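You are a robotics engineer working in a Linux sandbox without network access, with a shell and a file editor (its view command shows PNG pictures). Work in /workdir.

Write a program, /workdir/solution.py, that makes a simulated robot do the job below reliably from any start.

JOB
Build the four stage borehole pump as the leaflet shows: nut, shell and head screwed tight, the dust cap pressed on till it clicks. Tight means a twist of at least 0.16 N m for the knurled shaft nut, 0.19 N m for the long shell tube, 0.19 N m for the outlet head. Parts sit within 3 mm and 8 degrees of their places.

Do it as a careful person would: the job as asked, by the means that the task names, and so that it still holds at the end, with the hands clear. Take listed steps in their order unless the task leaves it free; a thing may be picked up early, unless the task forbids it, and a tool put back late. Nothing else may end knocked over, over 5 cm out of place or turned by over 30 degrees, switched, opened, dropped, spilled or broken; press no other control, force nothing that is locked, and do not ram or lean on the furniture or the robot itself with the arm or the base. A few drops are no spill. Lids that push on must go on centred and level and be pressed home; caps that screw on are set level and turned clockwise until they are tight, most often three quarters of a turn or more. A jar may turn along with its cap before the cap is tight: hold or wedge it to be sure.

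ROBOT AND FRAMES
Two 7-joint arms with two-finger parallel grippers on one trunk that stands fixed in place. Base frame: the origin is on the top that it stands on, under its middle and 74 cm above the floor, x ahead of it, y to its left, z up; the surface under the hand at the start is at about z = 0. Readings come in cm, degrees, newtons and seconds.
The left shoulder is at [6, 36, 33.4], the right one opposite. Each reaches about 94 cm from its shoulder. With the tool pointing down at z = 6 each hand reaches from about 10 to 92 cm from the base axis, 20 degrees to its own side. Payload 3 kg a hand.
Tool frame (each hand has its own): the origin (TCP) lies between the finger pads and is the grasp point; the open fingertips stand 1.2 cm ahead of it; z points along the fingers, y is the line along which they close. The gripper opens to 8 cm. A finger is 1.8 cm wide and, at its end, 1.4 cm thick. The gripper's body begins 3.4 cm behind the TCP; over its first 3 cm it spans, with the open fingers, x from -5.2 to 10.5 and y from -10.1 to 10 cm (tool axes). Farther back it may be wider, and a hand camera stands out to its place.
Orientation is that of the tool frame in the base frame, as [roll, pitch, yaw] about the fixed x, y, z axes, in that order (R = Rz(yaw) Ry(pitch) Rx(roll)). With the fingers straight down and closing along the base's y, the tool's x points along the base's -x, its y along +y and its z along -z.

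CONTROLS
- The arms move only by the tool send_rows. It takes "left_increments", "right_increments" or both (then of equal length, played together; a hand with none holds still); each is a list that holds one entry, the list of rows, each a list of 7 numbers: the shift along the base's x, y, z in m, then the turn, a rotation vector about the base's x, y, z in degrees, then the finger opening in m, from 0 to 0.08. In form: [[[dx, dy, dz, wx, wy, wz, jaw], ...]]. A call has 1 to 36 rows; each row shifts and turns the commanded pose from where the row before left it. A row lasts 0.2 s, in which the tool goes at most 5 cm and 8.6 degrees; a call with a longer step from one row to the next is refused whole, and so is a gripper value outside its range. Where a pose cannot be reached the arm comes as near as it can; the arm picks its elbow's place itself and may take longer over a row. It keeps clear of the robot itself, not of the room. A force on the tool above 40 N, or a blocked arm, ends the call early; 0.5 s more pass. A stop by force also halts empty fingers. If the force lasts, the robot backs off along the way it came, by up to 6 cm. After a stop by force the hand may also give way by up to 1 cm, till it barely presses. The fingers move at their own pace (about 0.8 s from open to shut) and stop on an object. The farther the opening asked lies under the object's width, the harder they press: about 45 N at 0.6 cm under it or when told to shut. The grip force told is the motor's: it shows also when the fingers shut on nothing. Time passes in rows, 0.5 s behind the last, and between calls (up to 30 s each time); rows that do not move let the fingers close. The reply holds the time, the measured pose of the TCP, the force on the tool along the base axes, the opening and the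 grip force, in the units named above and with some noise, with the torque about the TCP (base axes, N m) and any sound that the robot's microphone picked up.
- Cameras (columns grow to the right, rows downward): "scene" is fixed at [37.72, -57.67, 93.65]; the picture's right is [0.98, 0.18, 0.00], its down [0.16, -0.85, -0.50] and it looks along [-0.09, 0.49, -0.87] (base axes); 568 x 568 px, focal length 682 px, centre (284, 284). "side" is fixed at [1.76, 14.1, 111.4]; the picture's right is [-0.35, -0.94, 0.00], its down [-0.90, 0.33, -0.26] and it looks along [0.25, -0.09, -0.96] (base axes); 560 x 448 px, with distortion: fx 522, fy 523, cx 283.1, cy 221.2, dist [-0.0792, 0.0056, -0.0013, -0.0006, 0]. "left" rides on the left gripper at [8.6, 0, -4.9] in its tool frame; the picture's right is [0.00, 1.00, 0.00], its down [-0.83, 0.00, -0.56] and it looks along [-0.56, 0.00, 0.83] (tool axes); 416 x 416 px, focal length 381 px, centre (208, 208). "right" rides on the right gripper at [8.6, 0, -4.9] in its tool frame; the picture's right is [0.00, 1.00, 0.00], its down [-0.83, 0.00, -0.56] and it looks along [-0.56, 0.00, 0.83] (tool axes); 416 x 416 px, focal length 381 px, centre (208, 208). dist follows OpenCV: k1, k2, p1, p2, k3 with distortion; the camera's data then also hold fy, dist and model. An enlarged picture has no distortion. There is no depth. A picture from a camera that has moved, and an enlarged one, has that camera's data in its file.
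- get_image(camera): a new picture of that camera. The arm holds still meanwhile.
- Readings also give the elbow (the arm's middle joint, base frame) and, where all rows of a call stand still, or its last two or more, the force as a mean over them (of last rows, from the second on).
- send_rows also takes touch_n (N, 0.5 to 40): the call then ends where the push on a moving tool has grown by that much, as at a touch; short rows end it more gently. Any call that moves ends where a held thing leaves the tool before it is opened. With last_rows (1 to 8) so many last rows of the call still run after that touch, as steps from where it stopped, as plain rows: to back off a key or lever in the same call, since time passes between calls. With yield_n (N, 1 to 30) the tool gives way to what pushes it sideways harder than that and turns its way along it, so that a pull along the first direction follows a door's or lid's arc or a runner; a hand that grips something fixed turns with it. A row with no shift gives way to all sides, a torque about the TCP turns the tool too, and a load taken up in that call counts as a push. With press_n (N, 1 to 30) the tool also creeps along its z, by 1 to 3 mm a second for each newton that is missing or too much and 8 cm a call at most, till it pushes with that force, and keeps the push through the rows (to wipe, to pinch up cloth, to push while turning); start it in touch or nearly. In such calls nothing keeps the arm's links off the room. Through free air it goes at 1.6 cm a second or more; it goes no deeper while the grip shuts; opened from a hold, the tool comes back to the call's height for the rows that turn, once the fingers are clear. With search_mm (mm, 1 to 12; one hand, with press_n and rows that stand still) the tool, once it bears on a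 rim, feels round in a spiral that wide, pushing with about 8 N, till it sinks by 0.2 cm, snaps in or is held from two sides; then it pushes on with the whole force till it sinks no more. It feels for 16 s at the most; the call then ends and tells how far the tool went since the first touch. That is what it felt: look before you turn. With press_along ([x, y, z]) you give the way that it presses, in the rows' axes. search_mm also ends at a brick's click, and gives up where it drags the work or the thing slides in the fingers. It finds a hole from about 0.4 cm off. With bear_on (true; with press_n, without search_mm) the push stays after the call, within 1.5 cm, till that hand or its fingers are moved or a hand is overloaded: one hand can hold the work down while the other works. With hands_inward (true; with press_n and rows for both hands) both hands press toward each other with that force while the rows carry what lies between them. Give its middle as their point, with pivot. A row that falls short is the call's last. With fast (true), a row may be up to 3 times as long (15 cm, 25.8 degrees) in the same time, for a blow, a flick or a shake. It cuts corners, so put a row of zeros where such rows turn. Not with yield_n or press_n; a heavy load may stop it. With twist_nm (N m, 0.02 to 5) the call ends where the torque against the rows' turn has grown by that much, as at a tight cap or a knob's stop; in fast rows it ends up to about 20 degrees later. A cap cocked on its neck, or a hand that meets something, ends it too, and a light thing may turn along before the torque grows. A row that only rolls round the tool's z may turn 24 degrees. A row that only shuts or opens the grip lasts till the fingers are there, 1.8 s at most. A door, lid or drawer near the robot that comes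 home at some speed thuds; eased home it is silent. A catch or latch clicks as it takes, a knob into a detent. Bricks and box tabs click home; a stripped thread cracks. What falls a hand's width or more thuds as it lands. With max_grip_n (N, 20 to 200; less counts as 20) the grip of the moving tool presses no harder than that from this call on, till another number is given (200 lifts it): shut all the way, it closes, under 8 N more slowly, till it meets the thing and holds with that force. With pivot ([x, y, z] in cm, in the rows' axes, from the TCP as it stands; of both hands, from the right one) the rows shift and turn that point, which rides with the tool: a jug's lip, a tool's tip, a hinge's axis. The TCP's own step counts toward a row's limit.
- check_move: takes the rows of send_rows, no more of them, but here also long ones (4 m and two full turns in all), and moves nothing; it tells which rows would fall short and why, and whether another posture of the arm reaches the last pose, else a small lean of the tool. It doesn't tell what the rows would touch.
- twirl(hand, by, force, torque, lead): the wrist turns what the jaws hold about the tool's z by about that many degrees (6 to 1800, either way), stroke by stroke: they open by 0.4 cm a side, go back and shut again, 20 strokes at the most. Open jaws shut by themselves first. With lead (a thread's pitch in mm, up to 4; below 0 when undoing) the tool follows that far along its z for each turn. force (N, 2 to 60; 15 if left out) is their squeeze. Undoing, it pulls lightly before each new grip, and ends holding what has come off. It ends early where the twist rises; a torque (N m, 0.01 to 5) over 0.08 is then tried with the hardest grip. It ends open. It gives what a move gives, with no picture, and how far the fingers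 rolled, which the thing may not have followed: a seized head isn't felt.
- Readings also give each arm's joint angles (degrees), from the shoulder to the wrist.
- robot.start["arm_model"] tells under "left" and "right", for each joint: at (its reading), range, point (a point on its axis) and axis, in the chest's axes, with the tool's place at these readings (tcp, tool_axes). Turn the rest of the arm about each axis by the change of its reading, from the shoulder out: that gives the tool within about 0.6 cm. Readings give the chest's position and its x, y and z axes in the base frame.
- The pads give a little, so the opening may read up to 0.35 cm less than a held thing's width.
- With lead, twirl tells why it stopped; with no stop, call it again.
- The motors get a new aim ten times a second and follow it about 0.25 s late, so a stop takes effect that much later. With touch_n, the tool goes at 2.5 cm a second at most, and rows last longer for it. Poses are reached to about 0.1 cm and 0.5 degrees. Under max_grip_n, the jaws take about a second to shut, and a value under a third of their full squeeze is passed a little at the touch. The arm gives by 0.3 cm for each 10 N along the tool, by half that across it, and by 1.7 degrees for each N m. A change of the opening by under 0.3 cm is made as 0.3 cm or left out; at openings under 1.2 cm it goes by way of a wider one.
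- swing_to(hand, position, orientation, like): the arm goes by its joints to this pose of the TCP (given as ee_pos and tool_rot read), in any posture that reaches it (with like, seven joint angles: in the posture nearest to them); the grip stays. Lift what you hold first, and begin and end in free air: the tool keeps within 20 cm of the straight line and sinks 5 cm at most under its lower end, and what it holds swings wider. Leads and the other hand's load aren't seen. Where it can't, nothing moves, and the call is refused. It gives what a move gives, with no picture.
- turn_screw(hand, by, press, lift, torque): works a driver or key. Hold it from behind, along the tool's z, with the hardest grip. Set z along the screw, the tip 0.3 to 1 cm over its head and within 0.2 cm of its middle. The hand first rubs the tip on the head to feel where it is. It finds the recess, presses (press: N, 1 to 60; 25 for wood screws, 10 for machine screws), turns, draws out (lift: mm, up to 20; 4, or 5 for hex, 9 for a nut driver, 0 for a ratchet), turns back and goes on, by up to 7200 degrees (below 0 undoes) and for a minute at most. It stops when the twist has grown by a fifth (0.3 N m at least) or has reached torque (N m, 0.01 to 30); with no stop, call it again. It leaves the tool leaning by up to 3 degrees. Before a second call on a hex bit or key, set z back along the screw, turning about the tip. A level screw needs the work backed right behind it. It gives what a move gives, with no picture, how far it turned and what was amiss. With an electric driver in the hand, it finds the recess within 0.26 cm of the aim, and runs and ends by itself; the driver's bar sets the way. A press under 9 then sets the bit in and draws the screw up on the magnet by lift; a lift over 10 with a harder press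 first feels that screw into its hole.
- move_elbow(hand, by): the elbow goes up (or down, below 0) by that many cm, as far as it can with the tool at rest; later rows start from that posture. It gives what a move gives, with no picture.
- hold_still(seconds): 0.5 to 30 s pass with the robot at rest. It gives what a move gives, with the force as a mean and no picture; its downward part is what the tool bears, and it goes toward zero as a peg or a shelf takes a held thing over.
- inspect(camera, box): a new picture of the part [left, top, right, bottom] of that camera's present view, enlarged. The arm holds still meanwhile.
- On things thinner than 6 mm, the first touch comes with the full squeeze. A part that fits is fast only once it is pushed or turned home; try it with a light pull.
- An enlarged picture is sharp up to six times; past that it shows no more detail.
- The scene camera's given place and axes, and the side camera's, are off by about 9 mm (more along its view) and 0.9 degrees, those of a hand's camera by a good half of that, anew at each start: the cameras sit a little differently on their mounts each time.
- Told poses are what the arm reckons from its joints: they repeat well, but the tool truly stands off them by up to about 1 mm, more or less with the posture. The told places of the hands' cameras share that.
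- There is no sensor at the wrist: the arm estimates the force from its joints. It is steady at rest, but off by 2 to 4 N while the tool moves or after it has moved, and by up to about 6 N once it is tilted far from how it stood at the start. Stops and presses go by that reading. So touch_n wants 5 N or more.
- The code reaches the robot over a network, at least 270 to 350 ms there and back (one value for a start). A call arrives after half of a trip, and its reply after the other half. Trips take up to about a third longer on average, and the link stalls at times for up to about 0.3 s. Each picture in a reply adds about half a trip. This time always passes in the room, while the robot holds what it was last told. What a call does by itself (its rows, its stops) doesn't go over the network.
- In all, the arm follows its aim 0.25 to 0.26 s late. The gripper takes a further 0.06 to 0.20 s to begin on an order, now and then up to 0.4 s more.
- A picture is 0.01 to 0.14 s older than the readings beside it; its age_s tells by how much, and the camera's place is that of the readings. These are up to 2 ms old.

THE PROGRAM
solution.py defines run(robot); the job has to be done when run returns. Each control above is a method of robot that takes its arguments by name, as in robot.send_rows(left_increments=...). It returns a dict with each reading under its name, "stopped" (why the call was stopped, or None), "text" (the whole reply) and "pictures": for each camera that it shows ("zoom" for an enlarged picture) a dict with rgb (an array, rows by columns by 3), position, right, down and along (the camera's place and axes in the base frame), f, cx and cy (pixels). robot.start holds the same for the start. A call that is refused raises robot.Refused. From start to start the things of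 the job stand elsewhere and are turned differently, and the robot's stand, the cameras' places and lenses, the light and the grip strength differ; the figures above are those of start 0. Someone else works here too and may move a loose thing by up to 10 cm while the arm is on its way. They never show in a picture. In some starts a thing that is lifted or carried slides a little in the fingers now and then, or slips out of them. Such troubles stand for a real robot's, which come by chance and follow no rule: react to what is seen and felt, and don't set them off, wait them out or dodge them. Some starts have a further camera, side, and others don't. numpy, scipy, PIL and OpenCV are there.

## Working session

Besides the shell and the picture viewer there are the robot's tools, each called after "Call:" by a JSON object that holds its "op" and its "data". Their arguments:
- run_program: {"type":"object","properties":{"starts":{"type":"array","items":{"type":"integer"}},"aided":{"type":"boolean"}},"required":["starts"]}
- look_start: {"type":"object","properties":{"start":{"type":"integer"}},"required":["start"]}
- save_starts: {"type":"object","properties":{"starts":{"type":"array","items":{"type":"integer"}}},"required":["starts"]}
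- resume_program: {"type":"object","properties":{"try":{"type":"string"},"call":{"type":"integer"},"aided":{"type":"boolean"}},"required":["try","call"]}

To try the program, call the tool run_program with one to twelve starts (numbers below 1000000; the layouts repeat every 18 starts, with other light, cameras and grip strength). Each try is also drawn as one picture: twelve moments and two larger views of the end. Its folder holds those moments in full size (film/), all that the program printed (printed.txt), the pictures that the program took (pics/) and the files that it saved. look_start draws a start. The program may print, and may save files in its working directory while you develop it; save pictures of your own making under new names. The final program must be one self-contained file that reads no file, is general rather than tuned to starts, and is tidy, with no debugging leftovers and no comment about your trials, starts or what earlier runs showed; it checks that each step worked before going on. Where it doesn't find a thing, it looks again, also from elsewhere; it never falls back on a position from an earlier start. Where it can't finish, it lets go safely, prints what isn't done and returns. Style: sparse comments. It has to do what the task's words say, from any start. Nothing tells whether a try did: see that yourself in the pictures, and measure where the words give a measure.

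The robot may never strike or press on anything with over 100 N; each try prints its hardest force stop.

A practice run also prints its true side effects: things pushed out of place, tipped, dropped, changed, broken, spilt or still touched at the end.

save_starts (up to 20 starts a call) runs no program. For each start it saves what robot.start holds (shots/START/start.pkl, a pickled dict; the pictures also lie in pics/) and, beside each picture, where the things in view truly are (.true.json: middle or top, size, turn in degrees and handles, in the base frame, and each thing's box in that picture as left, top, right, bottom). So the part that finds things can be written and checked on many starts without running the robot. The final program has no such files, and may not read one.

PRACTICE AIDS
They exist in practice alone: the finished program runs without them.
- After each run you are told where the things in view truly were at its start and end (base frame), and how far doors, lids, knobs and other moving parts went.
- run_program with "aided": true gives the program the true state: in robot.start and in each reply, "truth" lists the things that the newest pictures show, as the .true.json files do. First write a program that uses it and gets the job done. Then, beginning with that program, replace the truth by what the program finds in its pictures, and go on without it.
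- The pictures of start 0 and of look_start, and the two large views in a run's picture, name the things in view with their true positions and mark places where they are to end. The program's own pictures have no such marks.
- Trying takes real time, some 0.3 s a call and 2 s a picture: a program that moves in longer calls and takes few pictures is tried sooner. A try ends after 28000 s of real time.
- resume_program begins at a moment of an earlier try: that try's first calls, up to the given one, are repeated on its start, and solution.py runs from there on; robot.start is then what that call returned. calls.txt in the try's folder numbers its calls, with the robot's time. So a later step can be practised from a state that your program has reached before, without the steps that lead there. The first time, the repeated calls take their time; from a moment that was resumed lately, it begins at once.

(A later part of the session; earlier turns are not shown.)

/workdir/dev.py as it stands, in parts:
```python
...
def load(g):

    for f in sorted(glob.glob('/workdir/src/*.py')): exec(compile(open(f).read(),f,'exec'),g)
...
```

Call:
{"op": "run_program", "data": {"starts": [278,279,280,281,282,283,284,285,286,287,288,289]}}

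```text
start 278: the program ran to its end; ended at 2725 s after 916 calls; force stops 0; side effects: none; picture: runs/070_start278/film.png
truly, at the start (base frame, cm): strainer sleeve middle [25.5, 6.7, 1.4], turned 22.0 degrees; stage bowl middle [29.7, 15.6, 0.8], turned 132.0 degrees; stage impeller middle [18.1, 1.9, 0.9], turned -166.0 degrees; diffuser plate middle [9.2, 8.8, 0.5], turned 44.0 degrees; stage bowl middle [26.7, 26.4, 0.8], turned -106.0 degrees; stage impeller middle [44.8, -28.6, 0.9], turned -132.0 degrees; diffuser plate middle [49.2, 7.3, 0.5], turned 176.0 degrees; stage bowl middle [41.8, 35.4, 0.8], turned -172.0 degrees; stage impeller middle [40.8, -5.5, 0.9], turned -151.0 degrees; diffuser plate middle [33.6, -24.5, 0.5], turned 74.0 degrees; stage bowl middle [38.8, 16.7, 0.8], turned -166.0 degrees; stage impeller middle [25.0, -1.3, 0.9], turned -152.0 degrees; diffuser plate middle [21.0, -14.3, 0.5], turned -173.0 degrees; top bearing middle [22.2, -28.9, 0.7], turned 47.0 degrees; check valve middle [48.9, -9.1, 2.1], turned 10.0 degrees; knurled shaft nut middle [43.9, 26.2, 0.6], turned 25.0 degrees
truly, at the end (base frame, cm): strainer sleeve middle [38.5, 4.0, 4.4], turned 0.0 degrees; stage bowl middle [38.5, 4.0, 7.6], turned 134.0 degrees; stage impeller middle [38.5, 4.0, 8.2], turned 150.0 degrees; diffuser plate middle [38.4, 4.0, 13.0], turned 125.0 degrees; stage bowl middle [38.4, 4.0, 14.1], turned -134.0 degrees; stage impeller middle [38.5, 4.0, 10.4], turned -90.0 degrees; diffuser plate middle [38.5, 3.9, 15.2], turned -167.0 degrees; stage bowl middle [38.5, 3.9, 9.8], turned 8.0 degrees; stage impeller middle [38.5, 4.0, 14.7], turned -149.0 degrees; diffuser plate middle [38.5, 4.0, 8.7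], turned 135.0 degrees; stage bowl middle [38.5, 4.0, 11.9], turned 165.0 degrees; stage impeller middle [38.5, 4.0, 12.6], turned -149.0 degrees; diffuser plate middle [38.5, 4.0, 10.8], turned 135.0 degrees; top bearing middle [38.5, 4.0, 16.2], turned 113.0 degrees; check valve middle [38.5, 4.0, 21.4], turned 12.0 degrees; knurled shaft nut middle [38.5, 4.0, 17.7], turned -10.0 degrees
The tube has to be reversed.
Heard: snap.
The pump is built.

start 279: the program ran to its end; ended at 2301 s after 968 calls; force stops 0; side effects: none; picture: runs/070_start279/film.png
truly, at the start (base frame, cm): strainer sleeve middle [8.7, 17.5, 1.4], turned -60.0 degrees; stage bowl middle [17.5, 8.7, 0.8], turned 126.0 degrees; stage impeller middle [30.0, -10.5, 0.9], turned 28.0 degrees; diffuser plate middle [26.5, 47.4, 0.5], turned 165.0 degrees; stage bowl middle [29.2, 32.9, 0.8], turned -11.0 degrees; stage impeller middle [50.9, -26.7, 0.9], turned -158.0 degrees; diffuser plate middle [37.2, 25.4, 0.5], turned -149.0 degrees; stage bowl middle [19.1, 28.3, 0.8], turned -95.0 degrees; stage impeller middle [21.7, -20.8, 0.9], turned -143.0 degrees; diffuser plate middle [47.3, 8.3, 0.5], turned -166.0 degrees; stage bowl middle [40.0, 38.5, 0.8], turned -2.0 degrees; stage impeller middle [27.2, -1.3, 0.9], turned 170.0 degrees; diffuser plate middle [32.5, -21.0, 0.5], turned -75.0 degrees; top bearing middle [39.2, -6.8, 0.7], turned 70.0 degrees; check valve middle [49.9, -5.6, 2.1], turned -156.0 degrees; knurled shaft nut middle [40.2, 14.2, 0.6], turned -30.0 degrees
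truly, at the end (base frame, cm): strainer sleeve middle [38.5, 4.0, 4.4], turned 21.0 degrees; stage bowl middle [38.5, 4.0, 11.9], turned 155.0 degrees; stage impeller middle [38.5, 4.0, 12.6], turned 30.0 degrees; diffuser plate middle [38.5, 4.0, 10.8], turned 94.0 degrees; stage bowl middle [38.5, 4.0, 9.8], turned -40.0 degrees; diffuser plate middle [38.5, 4.0, 13.0], turned -148.0 degrees; stage bowl middle [38.5, 4.0, 14.1], turned -142.0 degrees; stage impeller middle [38.5, 4.0, 14.7], turned -90.0 degrees; diffuser plate middle [38.5, 4.0, 15.2], turned 174.0 degrees; stage bowl middle [38.5, 4.0, 7.6], turned 167.0 degrees; stage impeller middle [38.5, 4.0, 10.4], turned -152.0 degrees; diffuser plate middle [38.5, 4.0, 8.7], turned -45.0 degrees; top bearing middle [38.5, 4.0, 16.2], turned 103.0 degrees; check valve middle [38.5, 4.0, 21.4], turned -167.0 degrees; knurled shaft nut middle [38.5, 4.0, 17.7], turned -68.0 degrees; long shell tube middle [38.5, 4.0, 12.6], turned -13.0 degrees
The diffuser did not stay in the fingers.
The impeller did not stay in the fingers.
The bearing did not stay in the fingers.
The tube has to be reversed.
The tube did not stay in the fingers.
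Heard: snap.
The pump is built.

start 280: the program ran to its end; ended at 2888 s after 992 calls; force stops 0; side effects: none; picture: runs/070_start280/film.png
truly, at the start (base frame, cm): strainer sleeve middle [22.2, -5.0, 1.4], turned -96.0 degrees; stage bowl middle [26.1, 16.7, 0.8], turned -167.0 degrees; stage impeller middle [31.1, -5.2, 0.9], turned 171.0 degrees; diffuser plate middle [14.4, -0.9, 0.5], turned 170.0 degrees; stage bowl middle [51.4, 37.5, 0.8], turned -67.0 degrees; stage impeller middle [35.6, -15.8, 0.9], turned -119.0 degrees; diffuser plate middle [27.5, 41.3, 0.5], turned -113.0 degrees; stage bowl middle [18.4, 27.7, 0.8], turned -127.0 degrees; stage impeller middle [16.8, -24.2, 0.9], turned 62.0 degrees; diffuser plate middle [47.5, -11.5, 0.5], turned -175.0 degrees; stage bowl middle [43.7, 13.4, 0.8], turned -134.0 degrees; stage impeller middle [35.8, -36.4, 0.9], turned -105.0 degrees; diffuser plate middle [27.7, -14.1, 0.5], turned 151.0 degrees; top bearing middle [13.7, -14.4, 0.7], turned 152.0 degrees; check valve middle [47.7, 5.3, 2.1], turned -45.0 degrees; knurled shaft nut middle [37.8, -5.3, 0.6], turned -173.0 degrees
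truly, at the end (base frame, cm): strainer sleeve middle [38.5, 3.9, 4.4], turned -97.0 degrees; stage bowl middle [38.5, 4.0, 7.6], turned -158.0 degrees; stage impeller middle [38.5, 4.0, 8.2], turned 150.0 degrees; diffuser plate middle [38.5, 4.0, 8.7], turned 169.0 degrees; stage bowl middle [38.5, 4.0, 11.9], turned -144.0 degrees; stage impeller middle [38.5, 4.0, 10.4], turned -89.0 degrees; diffuser plate middle [38.5, 4.0, 13.0], turned -161.0 degrees; stage bowl middle [38.5, 4.0, 9.8], turned -102.0 degrees; stage impeller middle [38.5, 4.0, 14.7], turned 94.0 degrees; diffuser plate middle [38.5, 4.0, 15.2], turned -163.0 degrees; stage bowl middle [38.5, 4.0, 14.1], turned -142.0 degrees; stage impeller middle [38.5, 4.0, 12.6], turned -149.0 degrees; diffuser plate middle [38.5, 4.0, 10.8], turned -168.0 degrees; top bearing middle [38.5, 4.0, 16.2], turned -116.0 degrees; check valve middle [38.5, 4.0, 21.4], turned -38.0 degrees; knurled shaft nut middle [38.5, 4.0, 17.7], turned -150.0 degrees
The impeller did not stay in the fingers.
The diffuser did not stay in the fingers.
The impeller did not stay in the fingers.
The tube has to be reversed.
The tube is not where it was seen.
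Heard: snap.
The pump is built.

start 281: the program ran to its end; ended at 2255 s after 938 calls; force stops 0; side effects: none; picture: runs/070_start281/film.png
truly, at the start (base frame, cm): strainer sleeve middle [12.1, 0.9, 1.4], turned -6.0 degrees; stage bowl middle [8.0, 16.7, 0.8], turned -70.0 degrees; stage impeller middle [19.4, -25.8, 0.9], turned 95.0 degrees; diffuser plate middle [44.2, 27.1, 0.5], turned -165.0 degrees; stage bowl middle [21.6, 10.3, 0.8], turned -24.0 degrees; stage impeller middle [23.0, -11.6, 0.9], turned 46.0 degrees; diffuser plate middle [36.1, 33.8, 0.5], turned 50.0 degrees; stage bowl middle [18.0, 21.7, 0.8], turned 94.0 degrees; stage impeller middle [29.0, -19.3, 0.9], turned 37.0 degrees; diffuser plate middle [9.4, -16.2, 0.5], turned 173.0 degrees; stage bowl middle [34.6, 12.7, 0.8], turned 43.0 degrees; stage impeller middle [49.1, 13.7, 0.9], turned 167.0 degrees; diffuser plate middle [32.8, -42.4, 0.5], turned 13.0 degrees; top bearing middle [48.2, 3.5, 0.7], turned -63.0 degrees; check valve middle [55.3, -33.9, 2.1], turned -29.0 degrees; knurled shaft nut middle [25.0, -0.4, 0.6], turned 93.0 degrees
truly, at the end (base frame, cm): strainer sleeve middle [38.5, -6.0, 4.4], turned -14.0 degrees; stage bowl middle [38.5, -6.0, 14.1], turned -9.0 degrees; stage impeller middle [38.5, -6.0, 14.7], turned -26.0 degrees; diffuser plate middle [38.5, -6.0, 10.8], turned 144.0 degrees; stage bowl middle [38.5, -6.0, 11.9], turned 36.0 degrees; stage impeller middle [38.5, -6.0, 10.4], turned 92.0 degrees; diffuser plate middle [38.6, -6.0, 13.0], turned -10.0 degrees; stage bowl middle [38.5, -6.0, 9.8], turned 84.0 degrees; stage impeller middle [38.5, -6.0, 12.6], turned -150.0 degrees; diffuser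 plate middle [38.5, -5.9, 15.2], turned 102.0 degrees; stage bowl middle [38.5, -6.0, 7.6], turned -4.0 degrees; stage impeller middle [38.5, -6.0, 8.2], turned 149.0 degrees; diffuser plate middle [38.5, -6.0, 8.7], turned 63.0 degrees; top bearing middle [38.5, -6.0, 16.2], turned -83.0 degrees; check valve middle [38.5, -6.1, 21.4], turned 21.0 degrees; knurled shaft nut middle [38.5, -6.0, 17.7], turned 93.0 degrees
The left forearm leant on something, up to 49 n.
Heard: thud.
The tube is not where it was seen.
The tube has to be reversed.
The tube is not where it was seen.
Heard: snap.
The pump is built.

start 282: the program ran to its end; ended at 2137 s after 909 calls; force stops 0; side effects: none; picture: runs/070_start282/film.png
truly, at the start (base frame, cm): strainer sleeve middle [15.6, 12.0, 1.4], turned 138.0 degrees; stage bowl middle [13.9, -4.1, 0.8], turned 14.0 degrees; stage impeller middle [49.4, 4.6, 0.9], turned 57.0 degrees; diffuser plate middle [22.9, 45.1, 0.5], turned -48.0 degrees; stage bowl middle [46.0, 51.6, 0.8], turned 179.0 degrees; stage impeller middle [24.1, -13.5, 0.9], turned 170.0 degrees; diffuser plate middle [48.0, 17.2, 0.5], turned -167.0 degrees; stage bowl middle [19.4, 24.0, 0.8], turned 173.0 degrees; stage impeller middle [41.8, -14.3, 0.9], turned -170.0 degrees; diffuser plate middle [10.4, -15.2, 0.5], turned -21.0 degrees; stage bowl middle [32.2, 40.4, 0.8], turned 87.0 degrees; stage impeller middle [21.6, 2.1, 0.9], turned 52.0 degrees; diffuser plate middle [32.8, -14.3, 0.5], turned -28.0 degrees; top bearing middle [32.0, 19.7, 0.7], turned 56.0 degrees; check valve middle [23.6, -20.8, 2.1], turned 56.0 degrees; knurled shaft nut middle [38.4, 26.5, 0.6], turned -106.0 degrees
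truly, at the end (base frame, cm): strainer sleeve middle [38.5, 9.0, 4.4], turned 157.0 degrees; stage bowl middle [38.5, 9.0, 11.9], turned 25.0 degrees; stage impeller middle [38.5, 9.0, 14.7], turned -89.0 degrees; diffuser plate middle [38.4, 9.0, 10.8], turned -114.0 degrees; stage bowl middle [38.5, 9.0, 9.8], turned 119.0 degrees; stage impeller middle [38.5, 9.0, 8.2], turned -149.0 degrees; diffuser plate middle [38.5, 9.0, 15.2], turned 164.0 degrees; stage bowl middle [38.5, 9.0, 14.1], turned 154.0 degrees; stage impeller middle [38.5, 9.0, 10.4], turned -150.0 degrees; diffuser plate middle [38.5, 9.0, 13.0], turned -50.0 degrees; stage bowl middle [38.5, 9.0, 7.6], turned 37.0 degrees; stage impeller middle [38.5, 9.0, 12.6], turned 91.0 degrees; diffuser plate middle [38.5, 9.0, 8.7], turned -8.0 degrees; top bearing middle [38.5, 9.0, 16.2], turned 27.0 degrees; check valve middle [38.5, 9.0, 21.4], turned -91.0 degrees; knurled shaft nut middle [38.5, 9.0, 17.7], turned -95.0 degrees
The impeller is not where it was seen.
The tube has to be reversed.
Heard: snap.
The pump is built.

start 283: the program ran to its end; ended at 2102 s after 861 calls; force stops 0; side effects: none; picture: runs/070_start283/film.png
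truly, at the start (base frame, cm): strainer sleeve middle [38.0, -19.7, 1.4], turned 71.0 degrees; stage bowl middle [27.9, -13.7, 0.8], turned 156.0 degrees; stage impeller middle [49.0, -7.5, 0.9], turned -118.0 degrees; diffuser plate middle [26.4, 13.2, 0.5], turned -178.0 degrees; stage bowl middle [47.2, 15.6, 0.8], turned 28.0 degrees; stage impeller middle [24.9, -36.3, 0.9], turned 9.0 degrees; diffuser plate middle [35.3, 15.9, 0.5], turned 170.0 degrees; stage bowl middle [27.5, 26.6, 0.8], turned 36.0 degrees; stage impeller middle [20.5, -16.8, 0.9], turned -92.0 degrees; diffuser plate middle [28.5, -24.9, 0.5], turned 55.0 degrees; stage bowl middle [28.6, -2.3, 0.8], turned 91.0 degrees; stage impeller middle [20.4, -45.8, 0.9], turned 132.0 degrees; diffuser plate middle [32.6, -37.3, 0.5], turned -71.0 degrees; top bearing middle [27.2, 4.8, 0.7], turned -154.0 degrees; check valve middle [11.4, -11.5, 2.1], turned 140.0 degrees; knurled shaft nut middle [49.4, 6.8, 0.6], turned -33.0 degrees
truly, at the end (base frame, cm): strainer sleeve middle [38.5, -6.0, 4.4], turned -180.0 degrees; stage bowl middle [38.5, -6.0, 7.6], turned 156.0 degrees; stage impeller middle [38.5, -6.0, 14.7], turned -149.0 degrees; diffuser plate middle [38.5, -6.0, 15.2], turned 133.0 degrees; stage bowl middle [38.5, -6.0, 14.1], turned 28.0 degrees; stage impeller middle [38.5, -6.0, 12.6], turned 33.0 degrees; diffuser plate middle [38.4, -6.0, 8.7], turned 140.0 degrees; stage bowl middle [38.5, -6.0, 9.8], turned 46.0 degrees; stage impeller middle [38.5, -6.0, 8.2], turned -90.0 degrees; diffuser plate middle [38.5, -6.0, 13.0], turned 66.0 degrees; stage bowl middle [38.5, -6.0, 11.9], turned -9.0 degrees; stage impeller middle [38.5, -6.0, 10.4], turned -149.0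 degrees; diffuser plate middle [38.5, -6.0, 10.8], turned -36.0 degrees; top bearing middle [38.5, -6.0, 16.2], turned 176.0 degrees; check valve middle [38.4, -6.0, 21.4], turned -147.0 degrees; knurled shaft nut middle [38.5, -6.0, 17.7], turned -66.0 degrees
The bowl did not stay in the fingers.
The tube has to be reversed.
Heard: snap.
The pump is built.

start 284: the program ran to its end; ended at 1527 s after 675 calls; force stops 0; side effects: none; picture: runs/070_start284/film.png
truly, at the start (base frame, cm): strainer sleeve middle [16.6, -10.9, 1.4], turned -38.0 degrees; stage bowl middle [12.7, 2.7, 0.8], turned 89.0 degrees; stage impeller middle [22.9, -2.0, 0.9], turned 6.0 degrees; diffuser plate middle [48.0, 9.4, 0.5], turned -123.0 degrees; stage bowl middle [57.3, 23.6, 0.8], turned -3.0 degrees; stage impeller middle [29.5, 8.4, 0.9], turned -158.0 degrees; diffuser plate middle [19.2, 12.6, 0.5], turned -123.0 degrees; stage bowl middle [39.3, 31.3, 0.8], turned 128.0 degrees; stage impeller middle [8.1, -21.3, 0.9], turned 71.0 degrees; diffuser plate middle [34.4, -50.0, 0.5], turned -74.0 degrees; stage bowl middle [38.2, 8.1, 0.8], turned -65.0 degrees; stage impeller middle [6.2, -12.3, 0.9], turned 41.0 degrees; diffuser plate middle [39.8, -37.4, 0.5], turned 142.0 degrees; top bearing middle [24.6, -23.8, 0.7], turned 17.0 degrees; check valve middle [32.0, -25.6, 2.1], turned -31.0 degrees; knurled shaft nut middle [21.4, 20.6, 0.6], turned -65.0 degrees
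truly, at the end (base frame, cm): strainer sleeve middle [38.5, -6.1, 4.4], turned -67.0 degrees; stage bowl middle [38.5, -6.0, 7.6], turned 69.0 degrees; stage impeller middle [38.5, -6.0, 10.4], turned 31.0 degrees; diffuser plate middle [38.5, -6.0, 15.2], turned -133.0 degrees; stage bowl middle [38.5, -6.0, 11.9], turned -123.0 degrees; stage impeller middle [38.5, -6.0, 8.2], turned -151.0 degrees; diffuser plate middle [38.5, -6.0, 10.8], turned -123.0 degrees; stage bowl middle [38.5, -6.0, 9.8], turned 39.0 degrees; stage impeller middle [38.5, -6.0, 12.6], turned -91.0 degrees; diffuser plate middle [38.5, -6.0, 8.7], turned -5.0 degrees; stage bowl middle [38.6, -6.0, 14.1], turned -85.0 degrees; stage impeller middle [38.5, -6.0, 14.7], turned 29.0 degrees; diffuser plate middle [38.5, -6.0, 13.0], turned -39.0 degrees; top bearing middle [38.5, -6.0, 16.2], turned 57.0 degrees; check valve middle [38.5, -6.0, 21.4], turned 19.0 degrees; knurled shaft nut middle [38.5, -6.0, 17.7], turned -135.0 degrees
Heard: snap.
The pump is built.

start 285: the program ran to its end; ended at 2252 s after 967 calls; force stops 1, the hardest at 40 N; side effects: none; picture: runs/070_start285/film.png
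truly, at the start (base frame, cm): strainer sleeve middle [23.6, 6.7, 1.4], turned 149.0 degrees; stage bowl middle [29.6, 15.8, 0.8], turned -138.0 degrees; stage impeller middle [36.7, -28.9, 0.9], turned -27.0 degrees; diffuser plate middle [48.8, 23.4, 0.5], turned 95.0 degrees; stage bowl middle [10.2, 15.7, 0.8], turned -173.0 degrees; stage impeller middle [29.2, -9.8, 0.9], turned -164.0 degrees; diffuser plate middle [36.4, 30.3, 0.5], turned 95.0 degrees; stage bowl middle [25.5, 23.8, 0.8], turned 91.0 degrees; stage impeller middle [38.6, -37.6, 0.9], turned 11.0 degrees; diffuser plate middle [47.7, 14.7, 0.5], turned 107.0 degrees; stage bowl middle [31.0, 47.1, 0.8], turned 22.0 degrees; stage impeller middle [26.8, -1.9, 0.9], turned 49.0 degrees; diffuser plate middle [28.1, -19.8, 0.5], turned -60.0 degrees; top bearing middle [49.1, 4.7, 0.7], turned -138.0 degrees; check valve middle [12.4, -15.3, 2.1], turned 12.0 degrees; knurled shaft nut middle [17.5, 20.6, 0.6], turned 38.0 degrees
truly, at the end (base frame, cm): strainer sleeve middle [38.5, 4.0, 4.4], turned 133.0 degrees; stage bowl middle [38.5, 4.0, 7.6], turned -139.0 degrees; stage impeller middle [38.5, 4.0, 14.7], turned 36.0 degrees; stage bowl middle [38.5, 4.0, 11.9], turned -141.0 degrees; stage impeller middle [38.5, 4.0, 10.4], turned -150.0 degrees; diffuser plate middle [38.5, 4.0, 10.8], turned 87.0 degrees; stage bowl middle [38.5, 4.0, 9.8], turned 81.0 degrees; stage impeller middle [38.5, 4.0, 12.6], turned 33.0 degrees; diffuser plate middle [38.5, 4.0, 15.2], turned 109.0 degrees; stage bowl middle [38.5, 4.0, 14.1], turned -17.0 degrees; stage impeller middle [38.5, 4.0, 8.2], turned 30.0 degrees; diffuser plate middle [38.5, 4.0, 8.7], turned -46.0 degrees; top bearing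 middle [38.5, 4.0, 16.2], turned -91.0 degrees; check valve middle [38.4, 4.0, 21.4], turned -18.0 degrees; knurled shaft nut middle [38.5, 4.0, 17.7], turned -155.0 degrees; long shell tube middle [38.5, 4.0, 12.6], turned -140.0 degrees
The tube has to be reversed.
Heard: snap.
The pump is built.

start 286: the program ran to its end; ended at 1800 s after 797 calls; force stops 0; side effects: none; picture: runs/070_start286/film.png
truly, at the start (base frame, cm): strainer sleeve middle [50.2, 40.2, 1.4], turned -77.0 degrees; stage bowl middle [47.5, 15.7, 0.8], turned -119.0 degrees; stage impeller middle [26.4, 4.9, 0.9], turned 19.0 degrees; diffuser plate middle [17.7, 11.8, 0.5], turned -62.0 degrees; stage bowl middle [32.3, 43.8, 0.8], turned -165.0 degrees; stage impeller middle [10.4, 0.8, 0.9], turned 116.0 degrees; diffuser plate middle [33.2, 34.8, 0.5], turned -153.0 degrees; stage bowl middle [14.0, 49.4, 0.8], turned -41.0 degrees; stage impeller middle [24.5, -15.4, 0.9], turned 31.0 degrees; diffuser plate middle [31.6, -5.4, 0.5], turned -124.0 degrees; stage bowl middle [49.0, 28.4, 0.8], turned -88.0 degrees; stage impeller middle [42.8, 3.6, 0.9], turned 124.0 degrees; diffuser plate middle [22.8, -4.6, 0.5], turned -48.0 degrees; top bearing middle [21.6, 37.7, 0.7], turned -61.0 degrees; check valve middle [34.2, 25.0, 2.1], turned -35.0 degrees; knurled shaft nut middle [28.6, 54.5, 0.6], turned 122.0 degrees
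truly, at the end (base frame, cm): strainer sleeve middle [38.5, 14.0, 4.4], turned 105.0 degrees; stage bowl middle [38.6, 14.0, 14.1], turned -130.0 degrees; stage impeller middle [38.5, 14.0, 10.4], turned 30.0 degrees; diffuser plate middle [38.5, 14.0, 8.7], turned -42.0 degrees; stage bowl middle [38.5, 14.0, 7.6], turned 165.0 degrees; stage impeller middle [38.5, 14.0, 14.7], turned 148.0 degrees; diffuser plate middle [38.5, 14.0, 13.0], turned 15.0 degrees; stage impeller middle [38.5, 14.0, 8.2], turned 95.0 degrees; diffuser plate middle [38.5, 14.0, 15.2], turned -94.0 degrees; stage bowl middle [38.6, 14.0, 11.9], turned 172.0 degrees; stage impeller middle [38.5, 14.0, 12.6], turned 150.0 degrees; diffuser plate middle [38.5, 14.0, 10.8], turned -28.0 degrees; top bearing middle [38.5, 14.0, 16.2], turned -108.0 degrees; check valve middle [38.5, 14.0, 21.4], turned -56.0 degrees; knurled shaft nut middle [38.5, 14.0, 17.7], turned 48.0 degrees; long shell tube middle [38.5, 14.0, 12.6], turned -30.0 degrees
The nut did not stay in the fingers.
Heard: snap.
The pump is built.

start 287: the program ran to its end; ended at 1651 s after 723 calls; force stops 0; side effects: none; picture: runs/070_start287/film.png
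truly, at the start (base frame, cm): strainer sleeve middle [16.5, -5.1, 1.4], turned -57.0 degrees; stage bowl middle [38.7, 14.5, 0.8], turned 173.0 degrees; stage impeller middle [27.2, -14.1, 0.9], turned -107.0 degrees; diffuser plate middle [32.0, 28.9, 0.5], turned -5.0 degrees; stage bowl middle [14.5, 8.8, 0.8], turned -168.0 degrees; stage impeller middle [49.0, -1.4, 0.9], turned -47.0 degrees; diffuser plate middle [25.7, 0.3, 0.5], turned 34.0 degrees; stage bowl middle [14.2, 18.1, 0.8], turned 51.0 degrees; stage impeller middle [31.4, -26.7, 0.9], turned -143.0 degrees; diffuser plate middle [42.2, -15.4, 0.5], turned 49.0 degrees; stage bowl middle [47.7, 9.6, 0.8], turned 51.0 degrees; stage impeller middle [37.7, -29.2, 0.9], turned 88.0 degrees; diffuser plate middle [41.0, -42.5, 0.5], turned -76.0 degrees; top bearing middle [20.9, -12.9, 0.7], turned -176.0 degrees; check valve middle [27.1, -20.0, 2.1], turned -52.0 degrees; knurled shaft nut middle [42.5, 24.4, 0.6], turned 81.0 degrees
truly, at the end (base frame, cm): strainer sleeve middle [38.5, -1.0, 4.4], turned -75.0 degrees; stage bowl middle [38.5, -1.0, 7.6], turned 153.0 degrees; stage impeller middle [38.5, -1.0, 8.2], turned -91.0 degrees; diffuser plate middle [38.5, -1.0, 8.7], turned -25.0 degrees; stage bowl middle [38.5, -1.0, 9.8], turned -158.0 degrees; stage impeller middle [38.5, -1.0, 14.7], turned -90.0 degrees; diffuser plate middle [38.5, -1.0, 15.2], turned 13.0 degrees; stage bowl middle [38.5, -1.0, 11.9], turned 80.0 degrees; stage impeller middle [38.5, -1.0, 12.6], turned 90.0 degrees; diffuser plate middle [38.5, -1.0, 13.0], turned 97.0 degrees; stage bowl middle [38.5, -1.0, 14.1], turned 100.0 degrees; stage impeller middle [38.5, -1.0, 10.4], turned 91.0 degrees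; diffuser plate middle [38.5, -1.0, 10.8], turned 113.0 degrees; top bearing middle [38.5, -1.0, 16.2], turned -177.0 degrees; check valve middle [38.5, -1.0, 21.4], turned -40.0 degrees; knurled shaft nut middle [38.5, -1.0, 17.7], turned 131.0 degrees
The diffuser did not stay in the fingers.
Heard: snap.
The pump is built.

start 288: the program ran to its end; ended at 2878 s after 1002 calls; force stops 0; side effects: none; picture: runs/070_start288/film.png
truly, at the start (base frame, cm): strainer sleeve middle [25.7, 20.9, 1.4], turned -80.0 degrees; stage bowl middle [11.4, -8.1, 0.8], turned 74.0 degrees; stage impeller middle [47.3, -5.7, 0.9], turned 15.0 degrees; diffuser plate middle [19.4, 36.0, 0.5], turned 58.0 degrees; stage bowl middle [27.6, 3.3, 0.8], turned -58.0 degrees; stage impeller middle [37.9, -36.4, 0.9], turned -25.0 degrees; diffuser plate middle [36.2, 25.2, 0.5], turned 114.0 degrees; stage bowl middle [35.1, 14.2, 0.8], turned 64.0 degrees; stage impeller middle [27.2, -25.3, 0.9], turned 167.0 degrees; diffuser plate middle [3.7, -21.6, 0.5], turned -147.0 degrees; stage bowl middle [11.3, 6.8, 0.8], turned -146.0 degrees; stage impeller middle [35.0, -4.5, 0.9], turned -165.0 degrees; diffuser plate middle [41.3, -17.5, 0.5], turned -23.0 degrees; top bearing middle [14.0, 19.0, 0.7], turned 58.0 degrees; check valve middle [32.7, -17.5, 2.1], turned -96.0 degrees; knurled shaft nut middle [40.8, -8.4, 0.6], turned -108.0 degrees
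truly, at the end (base frame, cm): strainer sleeve middle [38.5, 4.0, 4.4], turned -67.0 degrees; stage bowl middle [38.5, 4.0, 11.9], turned 65.0 degrees; stage impeller middle [38.5, 4.0, 8.2], turned 30.0 degrees; diffuser plate middle [38.5, 4.0, 15.2], turned 19.0 degrees; stage bowl middle [38.5, 4.0, 14.1], turned -60.0 degrees; stage impeller middle [38.5, 4.0, 14.7], turned 26.0 degrees; diffuser plate middle [38.5, 4.0, 10.8], turned 95.0 degrees; stage bowl middle [38.5, 4.0, 7.6], turned 65.0 degrees; stage impeller middle [38.5, 4.0, 12.6], turned -149.0 degrees; diffuser plate middle [38.5, 4.0, 13.0], turned -157.0 degrees; stage bowl middle [38.5, 4.0, 9.8], turned -126.0 degrees; stage impeller middle [38.5, 4.0, 10.4], turned -150.0 degrees; diffuser plate middle [38.5, 4.0, 8.7], turned -13.0 degrees; top bearing middle [38.5, 4.0, 16.2], turned 9.0 degrees; check valve middle [38.5, 4.0, 21.4], turned -90.0 degrees; knurled shaft nut middle [38.5, 4.0, 17.7], turned 20.0 degrees
The nut did not stay in the fingers.
The tube has to be reversed.
The cap did not stay in the fingers.
Heard: snap.
The pump is built.

start 289: the program ran to its end; ended at 3370 s after 1166 calls; force stops 2, the hardest at 40 N; side effects: none; picture: runs/070_start289/film.png
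truly, at the start (base frame, cm): strainer sleeve middle [32.8, 7.2, 1.4], turned 2.0 degrees; stage bowl middle [21.5, -3.1, 0.8], turned -86.0 degrees; stage impeller middle [28.6, -9.3, 0.9], turned -58.0 degrees; diffuser plate middle [12.3, 6.1, 0.5], turned 83.0 degrees; stage bowl middle [20.9, 13.2, 0.8], turned -121.0 degrees; stage impeller middle [24.7, -28.8, 0.9], turned -66.0 degrees; diffuser plate middle [11.2, 18.3, 0.5], turned 33.0 degrees; stage bowl middle [22.8, 23.1, 0.8], turned 79.0 degrees; stage impeller middle [35.7, -32.5, 0.9], turned -47.0 degrees; diffuser plate middle [45.1, -43.7, 0.5], turned 41.0 degrees; stage bowl middle [32.3, 16.0, 0.8], turned 177.0 degrees; stage impeller middle [19.0, -35.9, 0.9], turned -164.0 degrees; diffuser plate middle [45.5, -21.5, 0.5], turned 111.0 degrees; top bearing middle [20.4, -13.6, 0.7], turned -29.0 degrees; check valve middle [18.4, -23.1, 2.1], turned 140.0 degrees; knurled shaft nut middle [38.9, 6.2, 0.6], turned 20.0 degrees
truly, at the end (base frame, cm): strainer sleeve middle [38.5, -6.0, 4.4], turned -1.0 degrees; stage bowl middle [38.5, -6.0, 7.6], turned -119.0 degrees; stage impeller middle [38.5, -6.0, 8.2], turned -92.0 degrees; diffuser plate middle [38.5, -6.1, 13.0], turned 70.0 degrees; stage bowl middle [38.5, -6.1, 14.1], turned -177.0 degrees; stage impeller middle [38.5, -6.0, 12.6], turned 150.0 degrees; diffuser plate middle [38.5, -6.0, 10.8], turned 44.0 degrees; stage bowl middle [38.5, -6.0, 11.9], turned 60.0 degrees; stage impeller middle [38.5, -6.0, 10.4], turned -29.0 degrees; diffuser plate middle [38.5, -6.0, 8.7], turned 87.0 degrees; stage bowl middle [38.5, -6.0, 9.8], turned 147.0 degrees; stage impeller middle [38.5, -6.0, 14.7], turned -148.0 degrees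; diffuser plate middle [38.5, -6.1, 15.2], turned 123.0 degrees; top bearing middle [38.5, -6.0, 16.2], turned -6.0 degrees; check valve middle [38.5, -6.0, 21.4], turned 51.0 degrees; knurled shaft nut middle [38.5, -6.0, 17.7], turned 31.0 degrees
The tube has to be reversed.
Heard: thud.
The tube slipped out on the way.
The tube has to be reversed.
Heard: snap.
The pump is built.
```

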